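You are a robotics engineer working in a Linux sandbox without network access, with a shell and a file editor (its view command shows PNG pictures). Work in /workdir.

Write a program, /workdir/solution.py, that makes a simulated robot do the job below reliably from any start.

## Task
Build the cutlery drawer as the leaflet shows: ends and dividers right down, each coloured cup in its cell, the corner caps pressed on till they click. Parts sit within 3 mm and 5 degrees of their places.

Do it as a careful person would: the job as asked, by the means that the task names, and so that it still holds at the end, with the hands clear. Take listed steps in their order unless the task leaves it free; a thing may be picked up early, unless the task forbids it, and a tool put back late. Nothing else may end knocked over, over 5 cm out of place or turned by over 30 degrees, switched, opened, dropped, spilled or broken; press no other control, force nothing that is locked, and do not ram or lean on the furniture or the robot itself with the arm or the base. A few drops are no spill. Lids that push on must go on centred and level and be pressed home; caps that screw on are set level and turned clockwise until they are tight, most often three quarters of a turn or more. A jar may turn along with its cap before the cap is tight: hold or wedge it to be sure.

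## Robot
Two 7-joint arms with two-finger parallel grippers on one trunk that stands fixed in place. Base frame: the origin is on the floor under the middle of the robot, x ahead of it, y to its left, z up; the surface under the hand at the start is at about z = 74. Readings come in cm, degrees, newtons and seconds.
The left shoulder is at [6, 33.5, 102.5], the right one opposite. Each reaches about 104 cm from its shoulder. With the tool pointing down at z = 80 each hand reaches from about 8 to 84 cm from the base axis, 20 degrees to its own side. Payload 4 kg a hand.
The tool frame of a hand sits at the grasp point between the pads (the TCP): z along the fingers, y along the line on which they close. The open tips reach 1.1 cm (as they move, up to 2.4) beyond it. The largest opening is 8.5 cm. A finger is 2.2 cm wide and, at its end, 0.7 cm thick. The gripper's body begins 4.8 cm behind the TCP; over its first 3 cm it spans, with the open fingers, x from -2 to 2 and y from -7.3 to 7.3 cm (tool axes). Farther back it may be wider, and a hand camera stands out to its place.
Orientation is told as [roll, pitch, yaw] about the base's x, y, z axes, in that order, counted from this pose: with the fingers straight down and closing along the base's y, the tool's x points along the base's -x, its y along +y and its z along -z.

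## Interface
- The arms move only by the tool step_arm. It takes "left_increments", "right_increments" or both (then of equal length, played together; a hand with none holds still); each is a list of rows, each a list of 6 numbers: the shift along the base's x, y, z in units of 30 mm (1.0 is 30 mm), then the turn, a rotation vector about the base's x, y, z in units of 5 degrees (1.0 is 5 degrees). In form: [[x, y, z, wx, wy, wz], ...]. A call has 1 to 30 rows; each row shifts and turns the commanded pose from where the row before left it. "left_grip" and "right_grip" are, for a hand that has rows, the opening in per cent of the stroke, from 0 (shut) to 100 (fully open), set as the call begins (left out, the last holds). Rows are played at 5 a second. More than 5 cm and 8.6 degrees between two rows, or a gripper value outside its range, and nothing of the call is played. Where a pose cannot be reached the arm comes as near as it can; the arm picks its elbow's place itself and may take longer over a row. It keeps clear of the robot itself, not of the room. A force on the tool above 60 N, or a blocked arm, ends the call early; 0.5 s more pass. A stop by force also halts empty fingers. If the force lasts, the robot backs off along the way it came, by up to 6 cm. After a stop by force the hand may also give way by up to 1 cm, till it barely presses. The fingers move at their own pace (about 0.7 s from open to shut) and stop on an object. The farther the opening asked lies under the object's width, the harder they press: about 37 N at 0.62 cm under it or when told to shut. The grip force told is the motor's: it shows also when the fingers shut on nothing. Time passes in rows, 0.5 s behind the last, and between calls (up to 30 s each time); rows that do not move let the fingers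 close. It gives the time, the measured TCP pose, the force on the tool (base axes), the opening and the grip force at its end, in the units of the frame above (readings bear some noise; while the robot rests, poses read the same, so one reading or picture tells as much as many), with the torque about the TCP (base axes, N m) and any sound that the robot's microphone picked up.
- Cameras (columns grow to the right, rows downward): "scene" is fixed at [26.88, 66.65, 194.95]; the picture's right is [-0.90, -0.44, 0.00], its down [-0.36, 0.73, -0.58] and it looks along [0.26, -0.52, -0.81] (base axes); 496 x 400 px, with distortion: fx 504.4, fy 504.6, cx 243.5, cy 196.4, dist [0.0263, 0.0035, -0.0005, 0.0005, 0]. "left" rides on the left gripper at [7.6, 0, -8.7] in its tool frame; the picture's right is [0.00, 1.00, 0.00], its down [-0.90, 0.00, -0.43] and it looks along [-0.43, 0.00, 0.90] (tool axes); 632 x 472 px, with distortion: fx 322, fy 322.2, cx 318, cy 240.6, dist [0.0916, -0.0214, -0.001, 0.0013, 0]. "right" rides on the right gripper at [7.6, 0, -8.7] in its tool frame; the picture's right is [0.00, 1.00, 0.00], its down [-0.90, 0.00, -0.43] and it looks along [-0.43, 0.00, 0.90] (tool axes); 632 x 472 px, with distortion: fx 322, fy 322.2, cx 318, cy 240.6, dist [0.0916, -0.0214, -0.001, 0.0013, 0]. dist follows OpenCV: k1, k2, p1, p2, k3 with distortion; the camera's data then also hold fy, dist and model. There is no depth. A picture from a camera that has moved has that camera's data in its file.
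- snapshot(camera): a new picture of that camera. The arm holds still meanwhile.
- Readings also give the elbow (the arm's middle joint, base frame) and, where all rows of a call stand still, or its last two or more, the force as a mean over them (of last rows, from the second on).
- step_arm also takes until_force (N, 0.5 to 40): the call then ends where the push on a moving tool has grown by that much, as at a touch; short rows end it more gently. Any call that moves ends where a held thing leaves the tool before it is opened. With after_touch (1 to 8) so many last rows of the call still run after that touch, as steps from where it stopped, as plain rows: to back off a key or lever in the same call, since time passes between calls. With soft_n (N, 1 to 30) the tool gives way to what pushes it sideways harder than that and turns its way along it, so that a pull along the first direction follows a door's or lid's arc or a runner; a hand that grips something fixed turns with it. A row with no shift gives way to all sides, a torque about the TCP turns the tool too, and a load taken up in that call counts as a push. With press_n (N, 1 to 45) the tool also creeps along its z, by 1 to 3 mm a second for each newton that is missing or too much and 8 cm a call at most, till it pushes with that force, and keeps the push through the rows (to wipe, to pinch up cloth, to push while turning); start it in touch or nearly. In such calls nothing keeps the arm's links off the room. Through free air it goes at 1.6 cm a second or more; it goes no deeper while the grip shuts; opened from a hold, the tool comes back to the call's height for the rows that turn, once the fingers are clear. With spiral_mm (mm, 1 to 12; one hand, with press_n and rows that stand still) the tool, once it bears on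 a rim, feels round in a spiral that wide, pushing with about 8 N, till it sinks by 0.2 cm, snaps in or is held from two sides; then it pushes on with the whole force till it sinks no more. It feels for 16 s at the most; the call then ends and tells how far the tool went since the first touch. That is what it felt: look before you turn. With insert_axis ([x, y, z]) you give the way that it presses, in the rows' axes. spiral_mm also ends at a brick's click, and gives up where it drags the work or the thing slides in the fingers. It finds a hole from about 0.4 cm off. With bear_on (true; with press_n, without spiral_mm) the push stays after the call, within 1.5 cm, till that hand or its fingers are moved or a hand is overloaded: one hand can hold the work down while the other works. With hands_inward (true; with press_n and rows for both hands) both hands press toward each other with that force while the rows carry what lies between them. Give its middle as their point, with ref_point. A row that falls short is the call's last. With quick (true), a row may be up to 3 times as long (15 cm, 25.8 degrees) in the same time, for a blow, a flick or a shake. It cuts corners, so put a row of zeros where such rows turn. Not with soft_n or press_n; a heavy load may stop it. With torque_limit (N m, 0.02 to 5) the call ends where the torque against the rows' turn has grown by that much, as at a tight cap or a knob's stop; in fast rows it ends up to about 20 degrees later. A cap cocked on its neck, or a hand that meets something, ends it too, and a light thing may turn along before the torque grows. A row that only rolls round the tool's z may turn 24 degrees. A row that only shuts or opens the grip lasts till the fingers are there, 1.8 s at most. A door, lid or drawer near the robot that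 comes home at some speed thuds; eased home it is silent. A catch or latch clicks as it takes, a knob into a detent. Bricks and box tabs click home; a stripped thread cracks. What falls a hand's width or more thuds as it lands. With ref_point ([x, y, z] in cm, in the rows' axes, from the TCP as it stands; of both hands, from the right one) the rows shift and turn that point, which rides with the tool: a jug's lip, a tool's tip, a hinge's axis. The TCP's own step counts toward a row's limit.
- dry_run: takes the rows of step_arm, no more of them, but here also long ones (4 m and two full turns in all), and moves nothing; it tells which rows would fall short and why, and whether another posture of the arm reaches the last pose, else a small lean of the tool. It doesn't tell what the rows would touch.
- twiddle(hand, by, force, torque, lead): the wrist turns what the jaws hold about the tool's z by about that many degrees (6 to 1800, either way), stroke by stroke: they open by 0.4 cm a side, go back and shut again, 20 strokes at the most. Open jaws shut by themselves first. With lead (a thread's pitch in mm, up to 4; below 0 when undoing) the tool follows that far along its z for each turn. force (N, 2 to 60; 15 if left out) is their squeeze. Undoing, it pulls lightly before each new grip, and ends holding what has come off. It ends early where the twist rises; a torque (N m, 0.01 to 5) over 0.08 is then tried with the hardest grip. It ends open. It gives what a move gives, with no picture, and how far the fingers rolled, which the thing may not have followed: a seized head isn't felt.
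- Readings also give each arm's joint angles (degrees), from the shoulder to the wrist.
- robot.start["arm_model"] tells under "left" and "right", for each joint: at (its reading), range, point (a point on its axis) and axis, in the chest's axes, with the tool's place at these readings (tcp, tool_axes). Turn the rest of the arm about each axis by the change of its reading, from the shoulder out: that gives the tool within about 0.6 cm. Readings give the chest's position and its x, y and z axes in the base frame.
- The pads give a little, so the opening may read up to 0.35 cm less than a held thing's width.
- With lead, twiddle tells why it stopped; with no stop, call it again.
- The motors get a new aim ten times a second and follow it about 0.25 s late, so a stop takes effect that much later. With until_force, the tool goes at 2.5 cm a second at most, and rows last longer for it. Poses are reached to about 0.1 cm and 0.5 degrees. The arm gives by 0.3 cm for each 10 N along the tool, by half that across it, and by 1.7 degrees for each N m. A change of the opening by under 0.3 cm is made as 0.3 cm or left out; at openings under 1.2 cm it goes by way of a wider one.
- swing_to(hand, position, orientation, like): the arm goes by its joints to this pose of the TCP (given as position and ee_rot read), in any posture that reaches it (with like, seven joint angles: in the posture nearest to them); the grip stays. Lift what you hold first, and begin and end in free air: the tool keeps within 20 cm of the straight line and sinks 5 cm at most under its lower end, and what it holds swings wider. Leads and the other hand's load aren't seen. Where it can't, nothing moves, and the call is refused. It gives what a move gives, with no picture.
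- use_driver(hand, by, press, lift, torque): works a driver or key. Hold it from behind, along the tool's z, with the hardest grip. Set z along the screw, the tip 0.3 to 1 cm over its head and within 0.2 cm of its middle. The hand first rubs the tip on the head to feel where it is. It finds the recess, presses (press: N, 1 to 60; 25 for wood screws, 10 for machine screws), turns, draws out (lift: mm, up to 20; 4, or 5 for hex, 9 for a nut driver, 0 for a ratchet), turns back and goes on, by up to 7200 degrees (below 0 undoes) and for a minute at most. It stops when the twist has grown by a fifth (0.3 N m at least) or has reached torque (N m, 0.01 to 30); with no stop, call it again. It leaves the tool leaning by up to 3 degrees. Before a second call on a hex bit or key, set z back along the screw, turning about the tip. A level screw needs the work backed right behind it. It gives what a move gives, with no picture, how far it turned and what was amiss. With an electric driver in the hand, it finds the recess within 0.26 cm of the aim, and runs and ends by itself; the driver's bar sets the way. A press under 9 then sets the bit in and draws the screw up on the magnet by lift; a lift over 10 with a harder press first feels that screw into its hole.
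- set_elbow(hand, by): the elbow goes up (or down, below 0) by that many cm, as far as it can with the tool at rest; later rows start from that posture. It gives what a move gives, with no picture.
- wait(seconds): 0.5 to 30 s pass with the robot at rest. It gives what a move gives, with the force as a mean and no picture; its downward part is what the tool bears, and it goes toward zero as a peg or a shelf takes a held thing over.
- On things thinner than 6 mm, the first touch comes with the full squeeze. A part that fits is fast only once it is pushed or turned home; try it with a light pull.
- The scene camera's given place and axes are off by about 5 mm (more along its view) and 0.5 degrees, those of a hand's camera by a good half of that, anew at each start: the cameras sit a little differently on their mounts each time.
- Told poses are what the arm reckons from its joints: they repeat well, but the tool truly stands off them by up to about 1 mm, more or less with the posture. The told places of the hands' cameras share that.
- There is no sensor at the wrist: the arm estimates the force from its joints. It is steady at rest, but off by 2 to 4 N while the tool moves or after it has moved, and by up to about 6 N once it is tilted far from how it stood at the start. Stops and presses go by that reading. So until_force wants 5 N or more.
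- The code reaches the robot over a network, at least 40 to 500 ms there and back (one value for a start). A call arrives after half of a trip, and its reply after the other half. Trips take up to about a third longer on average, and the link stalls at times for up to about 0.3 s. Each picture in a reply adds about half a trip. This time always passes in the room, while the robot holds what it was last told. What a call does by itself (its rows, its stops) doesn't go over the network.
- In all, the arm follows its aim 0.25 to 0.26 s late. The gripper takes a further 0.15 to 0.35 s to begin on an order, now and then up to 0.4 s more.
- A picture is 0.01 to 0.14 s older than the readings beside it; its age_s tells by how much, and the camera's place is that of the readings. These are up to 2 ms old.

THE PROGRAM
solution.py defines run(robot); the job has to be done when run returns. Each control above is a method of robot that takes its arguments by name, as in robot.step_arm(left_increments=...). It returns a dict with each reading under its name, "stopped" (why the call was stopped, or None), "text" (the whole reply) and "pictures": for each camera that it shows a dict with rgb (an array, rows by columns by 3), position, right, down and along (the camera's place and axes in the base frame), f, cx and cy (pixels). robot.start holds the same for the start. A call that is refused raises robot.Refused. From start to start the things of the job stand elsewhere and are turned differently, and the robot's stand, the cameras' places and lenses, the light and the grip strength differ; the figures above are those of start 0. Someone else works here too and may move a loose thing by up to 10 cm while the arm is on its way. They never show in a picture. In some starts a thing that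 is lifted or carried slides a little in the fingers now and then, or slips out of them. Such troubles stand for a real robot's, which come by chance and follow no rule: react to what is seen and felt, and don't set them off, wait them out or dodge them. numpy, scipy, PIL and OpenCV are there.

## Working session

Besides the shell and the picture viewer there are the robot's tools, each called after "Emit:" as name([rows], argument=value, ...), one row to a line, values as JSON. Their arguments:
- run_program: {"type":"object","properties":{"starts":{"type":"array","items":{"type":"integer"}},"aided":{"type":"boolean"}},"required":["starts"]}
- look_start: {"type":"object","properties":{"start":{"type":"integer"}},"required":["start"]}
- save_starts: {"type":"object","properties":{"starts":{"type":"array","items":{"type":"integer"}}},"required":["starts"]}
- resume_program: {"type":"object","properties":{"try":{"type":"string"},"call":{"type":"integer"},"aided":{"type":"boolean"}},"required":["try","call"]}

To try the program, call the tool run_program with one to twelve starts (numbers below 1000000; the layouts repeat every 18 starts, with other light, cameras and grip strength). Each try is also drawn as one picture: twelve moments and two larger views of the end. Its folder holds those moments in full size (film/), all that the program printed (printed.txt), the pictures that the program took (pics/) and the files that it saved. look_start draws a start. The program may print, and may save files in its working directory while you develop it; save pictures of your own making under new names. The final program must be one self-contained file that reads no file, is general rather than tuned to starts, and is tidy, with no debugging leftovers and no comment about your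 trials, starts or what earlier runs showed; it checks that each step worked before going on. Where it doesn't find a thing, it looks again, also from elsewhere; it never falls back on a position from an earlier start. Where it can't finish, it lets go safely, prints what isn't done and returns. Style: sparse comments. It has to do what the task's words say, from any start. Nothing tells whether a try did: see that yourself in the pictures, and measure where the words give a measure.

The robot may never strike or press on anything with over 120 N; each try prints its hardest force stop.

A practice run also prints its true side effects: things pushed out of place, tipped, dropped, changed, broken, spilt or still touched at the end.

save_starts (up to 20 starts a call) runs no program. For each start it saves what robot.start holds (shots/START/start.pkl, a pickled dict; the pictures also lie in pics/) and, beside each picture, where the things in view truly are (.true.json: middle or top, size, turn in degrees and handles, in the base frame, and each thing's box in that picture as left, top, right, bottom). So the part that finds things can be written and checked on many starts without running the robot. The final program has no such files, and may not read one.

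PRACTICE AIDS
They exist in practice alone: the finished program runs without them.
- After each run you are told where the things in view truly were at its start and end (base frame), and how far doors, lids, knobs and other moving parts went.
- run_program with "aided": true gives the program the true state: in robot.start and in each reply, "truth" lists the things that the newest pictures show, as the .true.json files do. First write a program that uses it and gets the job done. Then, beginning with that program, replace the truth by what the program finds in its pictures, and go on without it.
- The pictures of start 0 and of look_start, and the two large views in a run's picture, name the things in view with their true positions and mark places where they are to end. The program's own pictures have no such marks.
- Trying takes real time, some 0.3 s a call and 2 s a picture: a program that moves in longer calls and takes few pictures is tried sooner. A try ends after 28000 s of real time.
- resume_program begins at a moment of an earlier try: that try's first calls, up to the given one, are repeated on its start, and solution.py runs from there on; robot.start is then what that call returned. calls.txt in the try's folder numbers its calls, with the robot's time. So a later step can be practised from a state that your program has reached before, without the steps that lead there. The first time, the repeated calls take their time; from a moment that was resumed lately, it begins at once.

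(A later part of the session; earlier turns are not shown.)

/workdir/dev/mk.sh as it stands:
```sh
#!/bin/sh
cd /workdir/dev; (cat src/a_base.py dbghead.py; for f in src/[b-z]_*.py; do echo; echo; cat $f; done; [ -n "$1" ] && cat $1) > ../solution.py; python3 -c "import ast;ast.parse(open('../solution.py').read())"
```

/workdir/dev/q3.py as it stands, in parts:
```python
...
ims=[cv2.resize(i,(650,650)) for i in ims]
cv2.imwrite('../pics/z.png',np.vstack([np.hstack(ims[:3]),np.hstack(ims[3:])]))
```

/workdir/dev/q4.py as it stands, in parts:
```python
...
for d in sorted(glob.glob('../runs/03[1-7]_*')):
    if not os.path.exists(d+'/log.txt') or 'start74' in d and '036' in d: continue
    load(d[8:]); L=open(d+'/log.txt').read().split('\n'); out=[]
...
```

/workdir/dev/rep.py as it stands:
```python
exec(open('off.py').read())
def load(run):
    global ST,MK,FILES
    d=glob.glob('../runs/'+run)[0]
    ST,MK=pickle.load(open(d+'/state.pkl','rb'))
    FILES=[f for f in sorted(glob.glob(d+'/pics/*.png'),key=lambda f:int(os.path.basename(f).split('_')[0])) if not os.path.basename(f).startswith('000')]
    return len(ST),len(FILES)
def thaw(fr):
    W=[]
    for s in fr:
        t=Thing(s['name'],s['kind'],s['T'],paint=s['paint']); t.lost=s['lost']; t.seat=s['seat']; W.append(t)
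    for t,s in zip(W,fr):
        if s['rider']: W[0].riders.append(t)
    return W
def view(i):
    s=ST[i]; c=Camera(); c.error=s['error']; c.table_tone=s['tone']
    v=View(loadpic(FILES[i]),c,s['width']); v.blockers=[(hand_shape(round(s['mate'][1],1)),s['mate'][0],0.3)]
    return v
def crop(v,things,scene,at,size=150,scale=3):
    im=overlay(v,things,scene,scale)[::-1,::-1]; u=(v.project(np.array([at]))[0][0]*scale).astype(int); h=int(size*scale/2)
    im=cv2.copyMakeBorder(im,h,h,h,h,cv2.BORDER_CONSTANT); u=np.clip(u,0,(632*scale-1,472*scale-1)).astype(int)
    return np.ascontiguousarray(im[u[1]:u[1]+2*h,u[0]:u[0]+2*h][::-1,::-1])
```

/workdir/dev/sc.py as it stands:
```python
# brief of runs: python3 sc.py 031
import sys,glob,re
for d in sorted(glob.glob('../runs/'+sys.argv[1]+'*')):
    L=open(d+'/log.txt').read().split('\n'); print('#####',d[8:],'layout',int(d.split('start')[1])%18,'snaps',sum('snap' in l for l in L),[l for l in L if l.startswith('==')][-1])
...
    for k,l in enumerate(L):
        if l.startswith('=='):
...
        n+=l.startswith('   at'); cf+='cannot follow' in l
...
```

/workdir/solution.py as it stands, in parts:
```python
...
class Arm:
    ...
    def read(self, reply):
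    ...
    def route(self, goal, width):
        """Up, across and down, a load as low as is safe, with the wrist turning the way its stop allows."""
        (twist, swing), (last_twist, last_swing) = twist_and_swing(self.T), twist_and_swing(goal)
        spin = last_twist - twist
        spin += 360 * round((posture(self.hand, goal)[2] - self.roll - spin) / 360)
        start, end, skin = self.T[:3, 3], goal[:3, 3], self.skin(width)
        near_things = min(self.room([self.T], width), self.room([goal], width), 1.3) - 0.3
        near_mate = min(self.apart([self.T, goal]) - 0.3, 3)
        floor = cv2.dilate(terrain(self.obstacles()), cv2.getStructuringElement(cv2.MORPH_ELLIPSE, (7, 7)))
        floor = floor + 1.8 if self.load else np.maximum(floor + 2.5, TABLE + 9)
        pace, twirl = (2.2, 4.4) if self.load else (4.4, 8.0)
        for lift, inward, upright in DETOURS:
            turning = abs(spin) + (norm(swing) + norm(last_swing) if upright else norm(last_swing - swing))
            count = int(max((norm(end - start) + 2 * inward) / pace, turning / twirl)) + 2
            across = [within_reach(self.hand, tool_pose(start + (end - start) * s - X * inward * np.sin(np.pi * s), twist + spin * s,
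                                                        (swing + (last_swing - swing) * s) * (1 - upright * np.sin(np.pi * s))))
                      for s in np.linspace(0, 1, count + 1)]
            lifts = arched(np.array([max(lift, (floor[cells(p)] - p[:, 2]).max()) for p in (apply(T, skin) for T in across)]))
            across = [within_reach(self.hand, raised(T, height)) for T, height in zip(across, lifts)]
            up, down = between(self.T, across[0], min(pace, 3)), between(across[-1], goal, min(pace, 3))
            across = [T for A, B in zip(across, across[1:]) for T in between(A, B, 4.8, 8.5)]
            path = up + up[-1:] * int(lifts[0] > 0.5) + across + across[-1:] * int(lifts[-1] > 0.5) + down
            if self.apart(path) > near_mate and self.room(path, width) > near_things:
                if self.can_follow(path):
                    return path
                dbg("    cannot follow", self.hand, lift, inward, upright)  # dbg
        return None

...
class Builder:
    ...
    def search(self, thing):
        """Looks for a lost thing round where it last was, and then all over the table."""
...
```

Emit:
run_program(starts=[0,1,2,3])

```text
start 0: the program ran to its end; ended at 1614 s after 898 calls; force stops 0; side effects: none; picture: runs/038_start0/film.png
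truly, at the start (base frame, cm): drawer shell middle [71.0, -11.0, 78.1], turned -90.0 degrees; drawer back middle [77.4, -36.9, 77.3], turned -92.0 degrees; cutlery drawer front middle [67.7, 18.5, 78.6], turned -112.0 degrees; cross divider middle [66.4, -46.3, 77.2], turned -25.0 degrees; long divider middle [49.7, -13.0, 77.2], turned -100.0 degrees; cross divider middle [64.5, -50.4, 77.2], turned -25.0 degrees; long divider middle [54.1, -13.8, 77.2], turned -100.0 degrees; drawer cup middle [64.6, 35.3, 77.3], turned -90.0 degrees; drawer cup middle [82.0, 32.2, 77.3], turned -98.0 degrees; drawer cup middle [54.4, 32.4, 77.3], turned -111.0 degrees; corner cap middle [47.8, 15.5, 74.6], turned 176.0 degrees; corner cap middle [50.1, 10.3, 74.6], turned 159.0 degrees; corner cap middle [57.3, -35.9, 74.6], turned 12.0 degrees; corner cap middle [45.1, -41.8, 74.6], turned 98.0 degrees; long stand middle [51.9, -13.4, 75.0], turned -100.0 degrees; short stand middle [65.5, -48.4, 75.0], turned -25.0 degrees
truly, at the end (base frame, cm): drawer shell middle [71.0, -10.9, 78.1], turned -91.0 degrees; drawer back middle [71.2, 7.8, 78.1], turned -90.0 degrees; cutlery drawer front middle [67.7, 18.5, 78.6], turned -112.0 degrees; cross divider middle [71.0, -16.3, 77.5], turned 179.0 degrees; long divider middle [74.2, -10.8, 77.5], turned -91.0 degrees; cross divider middle [70.9, -22.7, 77.5], turned -1.0 degrees; long divider middle [58.0, -12.7, 77.0], turned -91.0 degrees; drawer cup middle [64.6, 35.3, 77.3], turned -90.0 degrees; drawer cup middle [82.0, 32.2, 77.3], turned -98.0 degrees; drawer cup middle [54.4, 32.4, 77.3], turned -111.0 degrees; corner cap middle [47.8, 15.5, 74.6], turned 176.0 degrees; corner cap middle [50.1, 10.3, 74.6], turned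 159.0 degrees; corner cap middle [57.3, -35.9, 74.6], turned 12.0 degrees; corner cap middle [45.1, -41.8, 74.6], turned 98.0 degrees
Trying again with the back: the back slipped out.
Trying again with the back: the left hand has no free way.
Trying again with the back: the left hand has no free way.
Trying again with the back: the left hand has no free way.
Trying again with the back: the left hand has no free way.
Trying again with the back: the left hand has no free way.
Trying again with the back: the left hand has no free way.
Trying again with the back: the left hand has no free way.
Trying again with the back: the left hand has no free way.
the back False
the front True
Trying again with a cross divider: the cross divider slipped out.
a cross divider True
Trying again with a cross divider: the cross divider slipped out.
a cross divider True
Trying again with a long divider: the long divider slipped out.
a long divider True
Trying again with a long divider: the long divider slipped out.
Trying again with a long divider: there is no way to bring the long divider to its place.
Trying again with a long divider: there is no way to bring the long divider to its place.
Trying again with a long divider: there is no way to bring the long divider to its place.
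Trying again with a long divider: there is no way to bring the long divider to its place.
Trying again with a long divider: there is no way to bring the long divider to its place.
Trying again with a long divider: there is no way to bring the long divider to its place.
Trying again with a long divider: there is no way to bring the long divider to its place.
Trying again with a long divider: there is no way to bring the long divider to its place.
a long divider False

start 1: the program ran to its end; ended at 1058 s after 433 calls; force stops 0; side effects: none; picture: runs/038_start1/film.png
truly, at the start (base frame, cm): drawer shell middle [65.5, -2.0, 78.1], turned -85.0 degrees; drawer back middle [63.0, -25.5, 77.3], turned -90.0 degrees; cutlery drawer front middle [65.1, 29.1, 78.6], turned -104.0 degrees; cross divider middle [66.8, -33.2, 77.2], turned -27.0 degrees; long divider middle [42.1, 8.0, 77.2], turned -98.0 degrees; cross divider middle [64.8, -37.2, 77.2], turned -27.0 degrees; long divider middle [46.6, 7.3, 77.2], turned -98.0 degrees; drawer cup middle [62.9, 45.5, 77.3], turned 87.0 degrees; drawer cup middle [76.6, 41.2, 77.3], turned -85.0 degrees; drawer cup middle [49.1, 45.8, 77.3], turned 88.0 degrees; corner cap middle [55.3, 43.0, 74.6], turned -141.0 degrees; corner cap middle [42.8, 30.6, 74.6], turned -2.0 degrees; corner cap middle [40.9, -18.5, 74.6], turned -166.0 degrees; corner cap middle [45.7, -30.5, 74.6], turned -28.0 degrees; long stand middle [44.3, 7.6, 75.0], turned -98.0 degrees; short stand middle [65.8, -35.2, 75.0], turned -27.0 degrees
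truly, at the end (base frame, cm): drawer shell middle [65.3, -1.4, 78.1], turned -85.0 degrees; drawer back middle [66.7, -20.0, 78.1], turned 94.0 degrees; cutlery drawer front middle [63.6, 20.0, 79.4], turned -86.0 degrees; cross divider middle [65.7, -6.9, 77.5], turned -176.0 degrees; long divider middle [68.5, -1.2, 77.5], turned -86.0 degrees; cross divider middle [66.2, -13.3, 77.5], turned 4.0 degrees; long divider middle [62.1, -1.6, 77.5], turned -86.0 degrees; drawer cup middle [62.9, 45.5, 77.3], turned 87.0 degrees; drawer cup middle [76.6, 41.2, 77.3], turned -85.0 degrees; drawer cup middle [49.1, 45.8, 77.3], turned 88.0 degrees; corner cap middle [55.3, 43.0, 74.6], turned -141.0 degrees; corner cap middle [42.8, 30.6, 74.6], turned -2.0 degrees
Trying again with the back: the back slipped out.
the back True
Trying again with the front: the front slipped out.
the front True
Trying again with a cross divider: the cross divider slipped out.
a cross divider True
Trying again with a cross divider: the cross divider slipped out.
a cross divider True
Trying again with a long divider: the long divider slipped out.
a long divider True
Trying again with a long divider: the long divider slipped out.
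a long divider True

start 2: the program ran to its end; ended at 5189 s after 2256 calls; force stops 0; side effects: cd lock on the floor; picture: runs/038_start2/film.png
truly, at the start (base frame, cm): drawer shell middle [60.2, -8.2, 78.1], turned -106.0 degrees; drawer back middle [65.4, -35.1, 77.3], turned -81.0 degrees; cutlery drawer front middle [53.8, 21.1, 78.6], turned -82.0 degrees; cross divider middle [62.2, -45.1, 77.2], turned 8.0 degrees; long divider middle [34.9, -12.0, 77.2], turned -91.0 degrees; cross divider middle [62.8, -49.5, 77.2], turned 8.0 degrees; long divider middle [39.4, -12.1, 77.2], turned -91.0 degrees; drawer cup middle [54.8, 37.7, 77.3], turned -61.0 degrees; drawer cup middle [80.6, 21.3, 77.3], turned 152.0 degrees; drawer cup middle [39.3, 36.7, 77.3], turned 90.0 degrees; corner cap middle [37.3, 20.9, 74.6], turned 54.0 degrees; corner cap middle [35.5, 12.2, 74.6], turned -118.0 degrees; corner cap middle [50.2, -40.2, 74.6], turned -77.0 degrees; corner cap middle [38.8, -51.3, 74.6], turned -78.0 degrees; long stand middle [37.2, -12.0, 75.0], turned -91.0 degrees; short stand middle [62.5, -47.3, 75.0], turned 8.0 degrees
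truly, at the end (base frame, cm): drawer shell middle [70.6, -15.2, 78.1], turned -77.0 degrees; drawer back middle [74.8, -33.3, 78.1], turned 103.0 degrees; cutlery drawer front middle [65.8, 5.8, 79.4], turned -77.0 degrees; cross divider middle [68.3, -8.2, 75.1], turned -122.0 degrees; long divider middle [67.5, -15.9, 79.6], turned -77.0 degrees; cross divider middle [74.4, -24.2, 78.7], turned 13.0 degrees; long divider middle [50.3, 11.2, 74.3], turned 78.0 degrees; drawer cup middle [55.4, 37.9, 77.3], turned -65.0 degrees; drawer cup middle [80.6, 21.3, 77.3], turned 152.0 degrees; drawer cup middle [39.3, 36.7, 77.3], turned 90.0 degrees; corner cap middle [37.3, 20.9, 74.6], turned 54.0 degrees; corner cap middle [50.2, -40.2, 74.6], turned -77.0 degrees; corner cap middle [38.8, -51.3, 74.6], turned -78.0 degrees
ers.
Trying again with a cross divider: the cross divider does not go in.
Trying again with a cross divider: the cross divider does not go in.
Trying again with a cross divider: the cross divider does not go in.
Trying again with a cross divider: the cross divider does not go in.
Trying again with a cross divider: the cross divider does not go in.
Trying again with a cross divider: the cross divider has slid too far in the fingers.
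a cross divider False
Trying again with a cross divider: the cross divider slipped out.
Trying again with a cross divider: there is no way to bring the cross divider to its place.
Trying again with a cross divider: there is no way to bring the cross divider to its place.
Trying again with a cross divider: there is no way to bring the cross divider to its place.
Trying again with a cross divider: there is no way to bring the cross divider to its place.
Trying again with a cross divider: the cross divider is not to be found.
Trying again with a cross divider: there is no way to bring the cross divider to its place.
Trying again with a cross divider: the cross divider is not to be found.
Trying again with a cross divider: there is no way to bring the cross divider to its place.
a cross divider False
Trying again with a long divider: the long divider slipped out.
Trying again with a long divider: the place of the long divider is out of reach.
Trying again with a long divider: the long divider does not go in.
Trying again with a long divider: the long divider has slid too far in the fingers.
Trying again with a long divider: the long divider slipped out.
Trying again with a long divider: the long divider does not go in.
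Trying again with a long divider: the long divider does not go in.
Trying again with a long divider: the long divider does not go in.
Trying again with a long divider: the long divider does not go in.
a long divider False
Trying again with a long divider: the long divider slipped out.
Trying again with a long divider: the long divider does not go in.
Trying again with a long divider: the long divider does not go in.
Trying again with a long divider: the long divider does not go in.
Trying again with a long divider: the shell is not where it was.
Trying again with a long divider: the shell is not to be found.
Trying again with a long divider: the shell is not to be found.
Trying again with a long divider: the shell is not to be found.
Trying again with a long divider: the shell is not to be found.
a long divider False

start 3: the program ran to its end; ended at 1041 s after 575 calls; force stops 0; side effects: cd front is still touched; picture: runs/038_start3/film.png
truly, at the start (base frame, cm): drawer shell middle [62.3, -11.9, 78.1], turned 78.0 degrees; drawer back middle [58.0, -35.5, 77.3], turned -90.0 degrees; cutlery drawer front middle [60.9, 21.9, 78.6], turned -85.0 degrees; cross divider middle [61.7, -44.2, 77.2], turned 33.0 degrees; long divider middle [37.8, -9.7, 77.2], turned -89.0 degrees; cross divider middle [64.1, -47.9, 77.2], turned 33.0 degrees; long divider middle [42.3, -9.6, 77.2], turned -89.0 degrees; drawer cup middle [60.1, 31.8, 77.3], turned -93.0 degrees; drawer cup middle [82.7, 31.7, 77.3], turned 141.0 degrees; drawer cup middle [45.0, 38.1, 77.3], turned 21.0 degrees; corner cap middle [36.6, 25.9, 74.6], turned -119.0 degrees; corner cap middle [59.1, 13.8, 74.6], turned 84.0 degrees; corner cap middle [50.4, -43.9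, 74.6], turned 48.0 degrees; corner cap middle [35.7, -34.4, 74.6], turned -23.0 degrees; short stand middle [62.9, -46.0, 75.0], turned 33.0 degrees; long stand middle [40.1, -9.7, 75.0], turned -89.0 degrees
truly, at the end (base frame, cm): drawer shell middle [62.4, -11.8, 78.1], turned 78.0 degrees; drawer back middle [66.1, 6.4, 78.1], turned -102.0 degrees; cutlery drawer front middle [53.8, 12.0, 94.9], turned 3.0 degrees; cross divider middle [61.7, -44.2, 77.2], turned 33.0 degrees; long divider middle [37.8, -9.7, 77.2], turned -89.0 degrees; cross divider middle [64.1, -47.9, 77.2], turned 33.0 degrees; long divider middle [42.3, -9.6, 77.2], turned -89.0 degrees; drawer cup middle [60.1, 31.8, 77.3], turned -93.0 degrees; drawer cup middle [82.7, 31.7, 77.3], turned 141.0 degrees; drawer cup middle [45.0, 38.1, 77.3], turned 21.0 degrees; corner cap middle [36.6, 25.9, 74.6], turned -119.0 degrees; corner cap middle [59.1, 13.8, 74.6], turned 84.0 degrees; corner cap middle [50.4, -43.9, 74.6], turned 48.0 degrees; corner cap middle [35.7, -34.4, 74.6], turned -23.0 degrees; long stand middle [40.1, -9.7, 75.0], turned -89.0 degrees; drawer leaflet middle [90.9, -4.1, 87.3], turned -90.0 degrees
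 a cross divider: the front is not to be seen in the fingers.
Trying again with a cross divider: the front is not to be seen in the fingers.
Trying again with a cross divider: the front is not to be seen in the fingers.
Trying again with a cross divider: the front is not to be seen in the fingers.
a cross divider False
Trying again with a cross divider: the front is not to be seen in the fingers.
Trying again with a cross divider: the front is not to be seen in the fingers.
Trying again with a cross divider: the front is not to be seen in the fingers.
Trying again with a cross divider: the front is not to be seen in the fingers.
Trying again with a cross divider: the front is not to be seen in the fingers.
Trying again with a cross divider: the front is not to be seen in the fingers.
Trying again with a cross divider: the front is not to be seen in the fingers.
Trying again with a cross divider: the front is not to be seen in the fingers.
Trying again with a cross divider: the front is not to be seen in the fingers.
a cross divider False
Trying again with a long divider: the front is not to be seen in the fingers.
Trying again with a long divider: the front is not to be seen in the fingers.
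Trying again with a long divider: the front is not to be seen in the fingers.
Trying again with a long divider: the front is not to be seen in the fingers.
Trying again with a long divider: the front is not to be seen in the fingers.
Trying again with a long divider: the front is not to be seen in the fingers.
Trying again with a long divider: the front is not to be seen in the fingers.
Trying again with a long divider: the front is not to be seen in the fingers.
Trying again with a long divider: the front is not to be seen in the fingers.
a long divider False
Trying again with a long divider: the front is not to be seen in the fingers.
Trying again with a long divider: the front is not to be seen in the fingers.
Trying again with a long divider: the front is not to be seen in the fingers.
Trying again with a long divider: the front is not to be seen in the fingers.
Trying again with a long divider: the front is not to be seen in the fingers.
Trying again with a long divider: the front is not to be seen in the fingers.
Trying again with a long divider: the front is not to be seen in the fingers.
Trying again with a long divider: the front is not to be seen in the fingers.
Trying again with a long divider: the front is not to be seen in the fingers.
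a long divider False
```

```bash
cd /workdir/dev; ./mk.sh; python3 sc.py 038
```

```text
##### 038_start0 layout 0 snaps 0 == 24 a long divider clock 1518.9 cpu 509
   19 plan the back 6.08 right table 1.2 [ 72. -40.  74.]
   25 dropped at [ 74.4  -38.71  76.5 ]
   26 !! the back slipped out
   28 search 16 5 back 0.92 [ 76.53 -41.29  74.59] 8.59 90.0
   29 plan the back 23.83 right air 6.7 [ 44. -12.  90.]
   43 unwound left [-57.4  21.3  -1.9  88.8   0.8  70.1  10.2]
   53 unwound left [-57.4  21.3  -1.9  88.8   0.8  70.1  10.2]
   63 unwound left [-57.4  21.3  -1.9  88.8   0.8  70.1  10.2]
   73 unwound left [-57.4  21.3  -1.9  88.8   0.8  70.1  10.2]
   74 !! the left hand has no free way
    == 1 the back clock 105.4 cpu 42 measures 0 cannot 36
   76 plan the back 22.5 right air 6.7 [ 44. -12.  90.]
   86 unwound left [-57.4  21.3  -1.9  88.8   0.8  70.1  10.2]
   96 unwound left [-57.4  21.3  -1.9  88.8   0.8  70.1  10.2]
   106 unwound left [-57.4  21.3  -1.9  88.8   0.8  70.1  10.2]
   116 unwound left [-57.4  21.3  -1.9  88.8   0.8  70.1  10.2]
   117 !! the left hand has no free way
    == 2 the back clock 191.0 cpu 56 measures 0 cannot 36
   119 plan the back 22.49 right air 6.7 [ 44. -12.  90.]
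   129 unwound left [-57.4  21.3  -1.9  88.8   0.8  70.1  10.2]
   139 unwound left [-57.4  21.3  -1.9  88.8   0.8  70.1  10.2]
   149 unwound left [-57.4  21.3  -1.9  88.8   0.8  70.1  10.2]
   159 unwound left [-57.4  21.3  -1.9  88.8   0.8  70.1  10.2]
   160 !! the left hand has no free way
    == 3 the back clock 203.3 cpu 58 measures 0 cannot 36
   162 plan the back 22.5 right air 6.7 [ 44. -12.  90.]
   172 unwound left [-57.4  21.3  -1.9  88.8   0.8  70.1  10.2]
   182 unwound left [-57.4  21.3  -1.9  88.8   0.8  70.1  10.2]
   192 unwound left [-57.4  21.3  -1.9  88.8   0.8  70.1  10.2]
   202 unwound left [-57.4  21.3  -1.9  88.8   0.8  70.1  10.2]
   203 !! the left hand has no free way
    == 4 the back clock 215.8 cpu 60 measures 0 cannot 36
   205 plan the back 22.49 right air 6.7 [ 44. -12.  90.]
   215 unwound left [-57.4  21.3  -1.9  88.8   0.8  70.1  10.2]
   225 unwound left [-57.4  21.3  -1.9  88.8   0.8  70.1  10.2]
   235 unwound left [-57.4  21.3  -1.9  88.8   0.8  70.1  10.2]
   245 unwound left [-57.4  21.3  -1.9  88.8   0.8  70.1  10.2]
   246 !! the left hand has no free way
    == 5 the back clock 228.3 cpu 62 measures 0 cannot 36
   248 plan the back 22.5 right air 6.7 [ 44. -12.  90.]
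   258 unwound left [-57.4  21.3  -1.9  88.8   0.8  70.1  10.2]
   268 unwound left [-57.4  21.3  -1.9  88.8   0.8  70.1  10.2]
   278 unwound left [-57.4  21.3  -1.9  88.8   0.8  70.1  10.2]
   288 unwound left [-57.4  21.3  -1.9  88.8   0.8  70.1  10.2]
   289 !! the left hand has no free way
    == 6 the back clock 240.9 cpu 64 measures 0 cannot 36
   291 plan the back 22.49 right air 6.7 [ 44. -12.  90.]
   301 unwound left [-57.4  21.3  -1.9  88.8   0.8  70.1  10.2]
   311 unwound left [-57.4  21.3  -1.9  88.8   0.8  70.1  10.2]
   321 unwound left [-57.4  21.3  -1.9  88.8   0.8  70.1  10.2]
   331 unwound left [-57.4  21.3  -1.9  88.8   0.8  70.1  10.2]
   332 !! the left hand has no free way
    == 7 the back clock 253.6 cpu 66 measures 0 cannot 36
   334 plan the back 22.49 right air 6.7 [ 44. -12.  90.]
   344 unwound left [-57.4  21.3  -1.9  88.8   0.8  70.1  10.2]
   354 unwound left [-57.4  21.3  -1.9  88.8   0.8  70.1  10.2]
   364 unwound left [-57.4  21.3  -1.9  88.8   0.8  70.1  10.2]
   374 unwound left [-57.4  21.3  -1.9  88.8   0.8  70.1  10.2]
   375 !! the left hand has no free way
    == 8 the back clock 266.3 cpu 68 measures 0 cannot 36
   377 plan the front 13.54 right air 6.7 [44.  0. 90.]
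   381 short ['right hand out of reach, approached as far as the arm can: row 5 (row 5: joint 6 at its end (1 is at the shoulder); short by 0.8 cm and 1.0 de
   403 right 378.9 None thud [ 1.   1.6 -0.3] 1.29
   405 dropped at [ 69.21 -31.93  83.34]
   406 !! the cross divider slipped out
   408 search 39 5 cross divider 0.78 [ 68.63 -35.51  74.3 ] -9.22 89.99
   429 plan a cross divider 15.83 right air 5.5 [54. 12. 90.]
   435 dropped at [ 62.05 -17.17  85.73]
   436 !! the cross divider slipped out
   438 search 61 6 cross divider 0.0
   439 search 66 11 cross divider 0.0
   440 search 76 21 cross divider 0.82 [ 65.06 -21.62  81.45] -14.72 90.36
   441 plan a cross divider 15.56 right air 5.5 [54. 12. 90.]
   474 right 851.7 None thud [-0.2  0.5  1. ] 1.29
   476 dropped at [ 61.46 -12.52  83.5 ]
   477 !! the long divider slipped out
   479 search 102 6 long divider 0.85 [ 56.65 -13.45  76.75] -98.56 0.01
   508 dropped at [ 63.79 -11.75  83.61]
   509 !! the long divider slipped out
   511 search 126 6 long divider 0.66 [ 74.8  -10.8   77.57] 89.81 165.84
   512 search 131 11 long divider 0.9 [ 58.01 -12.71  77.05] -90.56 51.54
   514 !! there is no way to bring the long divider to its place
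   516 search 137 6 long divider 0.88 [ 57.97 -12.7   77.01] -90.5 49.77
   518 !! there is no way to bring the long divider to its place
   520 search 143 6 long divider 0.85 [ 74.18 -10.7   77.62] -91.02 179.49
   522 !! there is no way to bring the long divider to its place
   524 search 149 6 long divider 0.8 [ 58.11 -12.73  77.14] -90.61 51.57
   526 !! there is no way to bring the long divider to its place
   528 search 155 6 long divider 0.88 [ 57.98 -12.7   77.02] -90.51 50.32
   530 !! there is no way to bring the long divider to its place
   532 search 161 6 long divider 0.88 [ 57.98 -12.71  77.03] -90.47 49.7
   534 !! there is no way to bring the long divider to its place
   536 search 167 6 long divider 0.88 [ 57.98 -12.69  77.02] -90.5 49.68
   538 !! there is no way to bring the long divider to its place
   540 search 173 6 long divider 0.87 [ 57.99 -12.7   77.04] -90.48 49.97
   542 !! there is no way to bring the long divider to its place
   review []
##### 038_start1 layout 1 snaps 0 == 11 a long divider clock 905.8 cpu 207
   19 plan the back 4.84 right table 1.2 [ 52. -24.  74.]
   25 dropped at [ 60.58 -25.12  83.31]
   26 !! the back slipped out
   28 search 16 5 back 0.97 [ 61.43 -24.03  77.21] -80.86 22.18
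   54 left 248.2 None thud [-0.6  0.4 -0.1] 2.28
   56 dropped at [64.12 19.71 83.58]
   57 !! the front slipped out
   59 search 37 5 front 0.97 [65.98 29.8  76.64] -86.88 58.14
   60 plan the front 15.9 left air 6.7 [44. 12. 90.]
   89 right 450.3 None thud [ 0.7  0.5 -1.9] 1.29
   91 dropped at [ 66.65 -25.86  83.34]
   92 !! the cross divider slipped out
   94 search 60 5 cross divider 0.95 [ 66.63 -29.78  76.74] -22.27 0.01
   121 dropped at [ 66.48 -26.07  83.39]
   122 !! the cross divider slipped out
   124 search 81 5 cross divider 0.95 [ 65.49 -29.12  76.73] 157.64 0.01
   150 right 727.7 None thud [ 0.   1.6 -1.3] 1.29
   152 dropped at [50.05  6.09 85.89]
   153 !! the long divider slipped out
   155 search 103 6 long divider 0.95 [47.41  7.06 78.03] -100.64 5.36
   183 left 905.8 None thud [-1.3 -0.3 -0.5] 1.29
   185 dropped at [51.87  4.52 85.39]
   186 !! the long divider slipped out
   188 search 127 6 long divider 0.93 [47.59  7.14 77.21] -102.26 0.2
   review []
##### 038_start2 layout 2 snaps 0 == 39 a long divider clock 5142.4 cpu 1668
   25 dropped at [ 58.89 -28.74  83.78]
   26 !! the back slipped out
   28 search 26 5 back 0.88 [ 59.57 -29.17  78.05] 11.51 174.73
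   54 left 339.3 None thud [1.1 0.6 0.2] 2.36
   56 dropped at [61.46 12.53 83.5 ]
   57 !! the front slipped out
   59 search 48 6 front 0.96 [54.48 24.03 76.65] -107.53 58.25
   94 dropped at [ 56.99 -19.65  83.72]
   95 !! the cross divider slipped out
   98 search 76 6 cross divider 0.64 [ 40.01 -16.29  76.49] -91.39 17.01
   99 search 81 11 cross divider 0.0
   100 search 91 21 cross divider 0.8 [ 34.74 -13.64  77.16] 89.25 176.3
   152 !! the cross divider does not go in
    == 5 a cross divider clock 524.8 cpu measures 16 cannot 0
   173 !! the cross divider has slid too far in the fingers
   175 plan a cross divider 7.22 right table 0.6 [ 44. -44.  74.]
   232 !! the cross divider does not go in
    == 7 a cross divider clock 879.2 cpu measures 16 cannot 0
   288 !! the cross divider does not go in
    == 8 a cross divider clock 1025.0 cp measures 17 cannot 0
   344 !! the cross divider does not go in
    == 9 a cross divider clock 1129.4 cp measures 18 cannot 0
   393 !! the cross divider does not go in
    == 10 a cross divider clock 1236.7 c measures 16 cannot 0
   452 !! the cross divider does not go in
    == 11 a cross divider clock 1336.1 c measures 18 cannot 0
   480 !! the cross divider has slid too far in the fingers
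   491 dropped at [57.56  2.39 85.3 ]
   492 !! the cross divider slipped out
   494 search 337 6 cross divider 0.67 [37.51 -7.81 79.51] 88.63 115.36
   495 search 343 12 cross divider 0.0
   496 search 353 22 cross divider 0.0
   498 !! there is no way to bring the cross divider to its place
   500 search 359 6 cross divider 0.8 [35.66 -6.54 77.47] -91.36 167.95
   502 !! there is no way to bring the cross divider to its place
   504 search 364 5 cross divider 0.0
   506 search 370 11 cross divider 0.73 [35.21 -9.41 77.45] 88.63 5.26
   508 !! there is no way to bring the cross divider to its place
   510 search 376 6 cross divider 0.0
   512 search 382 12 cross divider 0.0
   513 search 392 22 cross divider 0.0
   514 search 398 6 cross divider 0.9 [39.69 -3.39 77.38] 88.47 178.11
   516 !! there is no way to bring the cross divider to its place
   519 search 403 5 cross divider 0.0
   521 search 408 10 cross divider 0.0
   522 search 418 20 cross divider 0.0
   523 !! the cross divider is not to be found
   526 search 423 5 cross divider 0.0
   528 search 428 10 cross divider 0.0
   529 search 438 20 cross divider 0.67 [39.7 -3.4 77.2] 88.84 179.05
   531 !! there is no way to bring the cross divider to its place
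   534 search 443 5 cross divider 0.0
   536 search 448 10 cross divider 0.0
   537 search 458 20 cross divider 0.0
   538 !! the cross divider is not to be found
   540 search 463 5 cross divider 0.0
   542 search 468 10 cross divider 0.71 [39.73 -3.41 77.39] -90.96 176.56
   544 !! there is no way to bring the cross divider to its place
   552 dropped at [57.74 -9.65 85.59]
   553 !! the long divider slipped out
   555 search 476 6 long divider 0.84 [ 60.97 -10.97  79.31] -122.19 103.95
   556 plan a long divider 14.72 right air 5.5 [44.  0. 90.]
   600 !! the place of the long divider is out of reach
    == 23 a long divider clock 3053.6 cp measures 12 cannot 0
   602 plan a long divider 7.82 left table 0.6 [48. 12. 74.]
   691 !! the long divider does not go in
    == 24 a long divider clock 3276.5 cp measures 26 cannot 9
   725 !! the long divider has slid too far in the fingers
    == 25 a long divider clock 3504.7 cp measures 11 cannot 0
   727 plan a long divider 10.06 right table 0.6 [44. 28. 74.]
   736 dropped at [50.22 16.28 85.8 ]
   737 !! the long divider slipped out
   739 search 592 6 long divider 0.91 [45.28 22.64 74.54] -92.52 83.27
   740 plan a long divider 16.6 left air 5.5 [44. 12. 90.]
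   748 search 598 2 long divider 0.85 [48.55  5.65 74.28] 78.22 90.02
   819 !! the long divider does not go in
    == 27 a long divider clock 3643.5 cp measures 26 cannot 0
   884 !! the long divider does not go in
    == 28 a long divider clock 3964.2 cp measures 23 cannot 0
   954 !! the long divider does not go in
    == 29 a long divider clock 4090.1 cp measures 24 cannot 0
   1021 !! the long divider does not go in
   1026 unwound left [-58.4  21.3  -3.2  88.8   1.4  70.1   9.8]
    == 30 a long divider clock 4217.5 cp measures 24 cannot 0
   1033 left 4433.9 None thud, thud [1.3 0.9 0.3] 1.27
   1035 dropped at [54.2  12.57 85.84]
   1036 !! the long divider slipped out
   1038 search 802 6 long divider 0.95 [53.79 17.12 77.26] -155.6 11.81
   1039 search 808 6 corner cap 0.0
   1040 search 813 11 corner cap 0.0
   1041 search 823 21 corner cap 0.0
   1104 !! the long divider does not go in
    == 32 a long divider clock 4433.9 cp measures 22 cannot 0
   1165 !! the long divider does not go in
    == 33 a long divider clock 4856.2 cp measures 22 cannot 0
   1235 !! the long divider does not go in
    == 34 a long divider clock 4966.3 cp measures 26 cannot 0
   1239 !! the shell is not where it was
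   1241 search 968 1 shell 0
   1242 search 969 1 shell 0
   1243 !! the shell is not to be found
   1245 search 970 1 shell 0
   1246 search 971 1 shell 0
   1247 !! the shell is not to be found
   1249 search 972 1 shell 0
   1250 search 973 1 shell 0
   1251 !! the shell is not to be found
   1253 search 974 1 shell 0
   1254 search 975 1 shell 0
   1255 !! the shell is not to be found
   1256 travel miss right [ 0.01  0.1  -1.17 -0.33  0.07 -1.14] 268.0 (array(66.6), np.float64(73.90582739176578), np.float64(291.6107638987936))
   review []
##### 038_start3 layout 3 snaps 0 == 46 a long divider clock 1020.4 cpu 170
   25 dropped at [ 59.12 -29.64  83.35]
   26 !! the back slipped out
   28 search 16 5 back 0.95 [ 58.08 -35.62  77.32] -90.07 0.02
   55 dropped at [ 58.99 -18.78  86.7 ]
   56 !! the front slipped out
   58 search 37 5 front 0.87 [ 60.58 -18.2   77.92] -168.94 90.21
   59 plan the front 14.58 right air 0.8 [44. 12. 90.]
   65 !! the front is not to be seen in the fingers
   67 plan the front 14.53 right air 0.8 [44. 12. 90.]
   69 !! the front is not to be seen in the fingers
   71 plan the front 14.53 right air 0.8 [44. 12. 90.]
   73 !! the front is not to be seen in the fingers
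   75 plan the front 14.53 right air 0.8 [44. 12. 90.]
   77 !! the front is not to be seen in the fingers
   79 plan the front 14.53 right air 0.8 [44. 12. 90.]
   81 !! the front is not to be seen in the fingers
   83 plan the front 14.53 right air 0.8 [44. 12. 90.]
   85 !! the front is not to be seen in the fingers
   87 plan the front 14.53 right air 0.8 [44. 12. 90.]
   89 !! the front is not to be seen in the fingers
   91 plan the front 14.53 right air 0.8 [44. 12. 90.]
   93 !! the front is not to be seen in the fingers
   95 plan a cross divider 12.73 right air 0.8 [54. 12. 90.]
   97 !! the front is not to be seen in the fingers
   99 plan a cross divider 12.73 right air 0.8 [54. 12. 90.]
   101 !! the front is not to be seen in the fingers
   103 plan a cross divider 12.73 right air 0.8 [54. 12. 90.]
   105 !! the front is not to be seen in the fingers
   107 plan a cross divider 12.73 right air 0.8 [54. 12. 90.]
   109 !! the front is not to be seen in the fingers
   111 plan a cross divider 12.73 right air 0.8 [54. 12. 90.]
   113 !! the front is not to be seen in the fingers
   115 plan a cross divider 12.73 right air 0.8 [54. 12. 90.]
   117 !! the front is not to be seen in the fingers
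   119 plan a cross divider 12.73 right air 0.8 [54. 12. 90.]
   121 !! the front is not to be seen in the fingers
   123 plan a cross divider 12.73 right air 0.8 [54. 12. 90.]
   125 !! the front is not to be seen in the fingers
   127 plan a cross divider 12.73 right air 0.8 [54. 12. 90.]
   129 !! the front is not to be seen in the fingers
   131 plan a cross divider 13.14 right air 0.8 [54.  0. 90.]
   133 !! the front is not to be seen in the fingers
   135 plan a cross divider 13.14 right air 0.8 [54.  0. 90.]
   137 !! the front is not to be seen in the fingers
   139 plan a cross divider 13.14 right air 0.8 [54.  0. 90.]
   141 !! the front is not to be seen in the fingers
   143 plan a cross divider 13.14 right air 0.8 [54.  0. 90.]
   145 !! the front is not to be seen in the fingers
   147 plan a cross divider 13.14 right air 0.8 [54.  0. 90.]
   149 !! the front is not to be seen in the fingers
   151 plan a cross divider 13.14 right air 0.8 [54.  0. 90.]
   153 !! the front is not to be seen in the fingers
   155 plan a cross divider 13.14 right air 0.8 [54.  0. 90.]
   157 !! the front is not to be seen in the fingers
   159 plan a cross divider 13.14 right air 0.8 [54.  0. 90.]
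   161 !! the front is not to be seen in the fingers
   163 plan a cross divider 13.14 right air 0.8 [54.  0. 90.]
   165 !! the front is not to be seen in the fingers
   167 plan a long divider 12.28 right air 0.8 [54. 12. 90.]
   169 !! the front is not to be seen in the fingers
   171 plan a long divider 12.28 right air 0.8 [54. 12. 90.]
   173 !! the front is not to be seen in the fingers
   175 plan a long divider 12.28 right air 0.8 [54. 12. 90.]
   177 !! the front is not to be seen in the fingers
   179 plan a long divider 12.28 right air 0.8 [54. 12. 90.]
   181 !! the front is not to be seen in the fingers
   183 plan a long divider 12.28 right air 0.8 [54. 12. 90.]
   185 !! the front is not to be seen in the fingers
   187 plan a long divider 12.28 right air 0.8 [54. 12. 90.]
   189 !! the front is not to be seen in the fingers
   191 plan a long divider 12.28 right air 0.8 [54. 12. 90.]
   193 !! the front is not to be seen in the fingers
   195 plan a long divider 12.28 right air 0.8 [54. 12. 90.]
   197 !! the front is not to be seen in the fingers
   199 plan a long divider 12.28 right air 0.8 [54. 12. 90.]
   201 !! the front is not to be seen in the fingers
   203 plan a long divider 12.77 right air 0.8 [54. 12. 90.]
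   205 !! the front is not to be seen in the fingers
   207 plan a long divider 12.77 right air 0.8 [54. 12. 90.]
   209 !! the front is not to be seen in the fingers
   211 plan a long divider 12.77 right air 0.8 [54. 12. 90.]
   213 !! the front is not to be seen in the fingers
   215 plan a long divider 12.77 right air 0.8 [54. 12. 90.]
   217 !! the front is not to be seen in the fingers
   219 plan a long divider 12.77 right air 0.8 [54. 12. 90.]
   221 !! the front is not to be seen in the fingers
   223 plan a long divider 12.77 right air 0.8 [54. 12. 90.]
   225 !! the front is not to be seen in the fingers
   227 plan a long divider 12.77 right air 0.8 [54. 12. 90.]
   229 !! the front is not to be seen in the fingers
   231 plan a long divider 12.77 right air 0.8 [54. 12. 90.]
   233 !! the front is not to be seen in the fingers
   235 plan a long divider 12.77 right air 0.8 [54. 12. 90.]
   237 !! the front is not to be seen in the fingers
   review []
```

```bash
cd /workdir/dev; tail -22 ../solution.py | head -8; cat > sc.py <<'E'
# brief of runs: python3 sc.py 031
import sys,glob,re
for d in sorted(glob.glob('../runs/'+sys.argv[1]+'*')):
    L=open(d+'/log.txt').read().split('\n'); print('#####',d[8:],'layout',int(d.split('start')[1])%18,'snaps',sum('snap' in l for l in L),[l for l in L if l.startswith('==')][-1])
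    step='';n=0;cf=0;seen={};shown=0
    for k,l in enumerate(L):
        if l.startswith('=='):
            if (n>8 or cf>20) and shown<40: print('   ',step,'measures',n,'cannot',cf); shown+=1
            step=l[:26];n=0;cf=0
        n+=l.startswith('   at'); cf+='cannot follow' in l
        if re.search(r'!!|search|miss| short \[|blocked|limit|unwound|Traceback|Error|shove',l) or l.startswith(' plan') and ' seat ' not in l:
            key=re.sub(r'[-\d.\s]','',l); seen[key]=seen.get(key,0)+1
            if seen[key]<=3 and shown<40: print('  ',k,re.sub(r'\s+',' ',l.strip())[:130]); shown+=1
    r=[float(re.search(r'\[ *(\S+)',l).group(1)) for l in L if 'review' in l and '[' in l]
    print('   review min',min(r or [0]),len(r))
E
cat > q5.py <<'E'
# whole pictures: q5.py "[(run,i),...]"
exec(open('rep.py').read())
ims=[]
for run,i in eval(sys.argv[1]):
    load(run); im=np.ascontiguousarray(view(i).picture['rgb'].astype(np.uint8)[::-1,::-1]); cv2.putText(im,f'{run} {i}',(5,20),0,0.7,(255,0,0),2); ims.append(im)
while len(ims)%3: ims.append(ims[0]*0)
cv2.imwrite('../pics/z.png',np.vstack([np.hstack(ims[i:i+3]) for i in range(0,len(ims),3)])[...,::-1])
E
python3 q5.py "[('038_start2',71),('038_start2',74),('038_start2',77),('038_start0',127),('038_start0',129),('038_start0',133),('038_start3',33),('038_start3',39),('038_start3',41)]"
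```

```text
        for step in self.steps: dbg("   review", step.name, step.done and np.round(evidence(views, step.part, self.scene()), 2))  # dbg
        amiss = [step for step in self.steps if step.done and evidence(views, step.part, self.scene())[0] < -12]
        for step in amiss:
            step.done = False
        return bool(amiss)


def run(robot):
```

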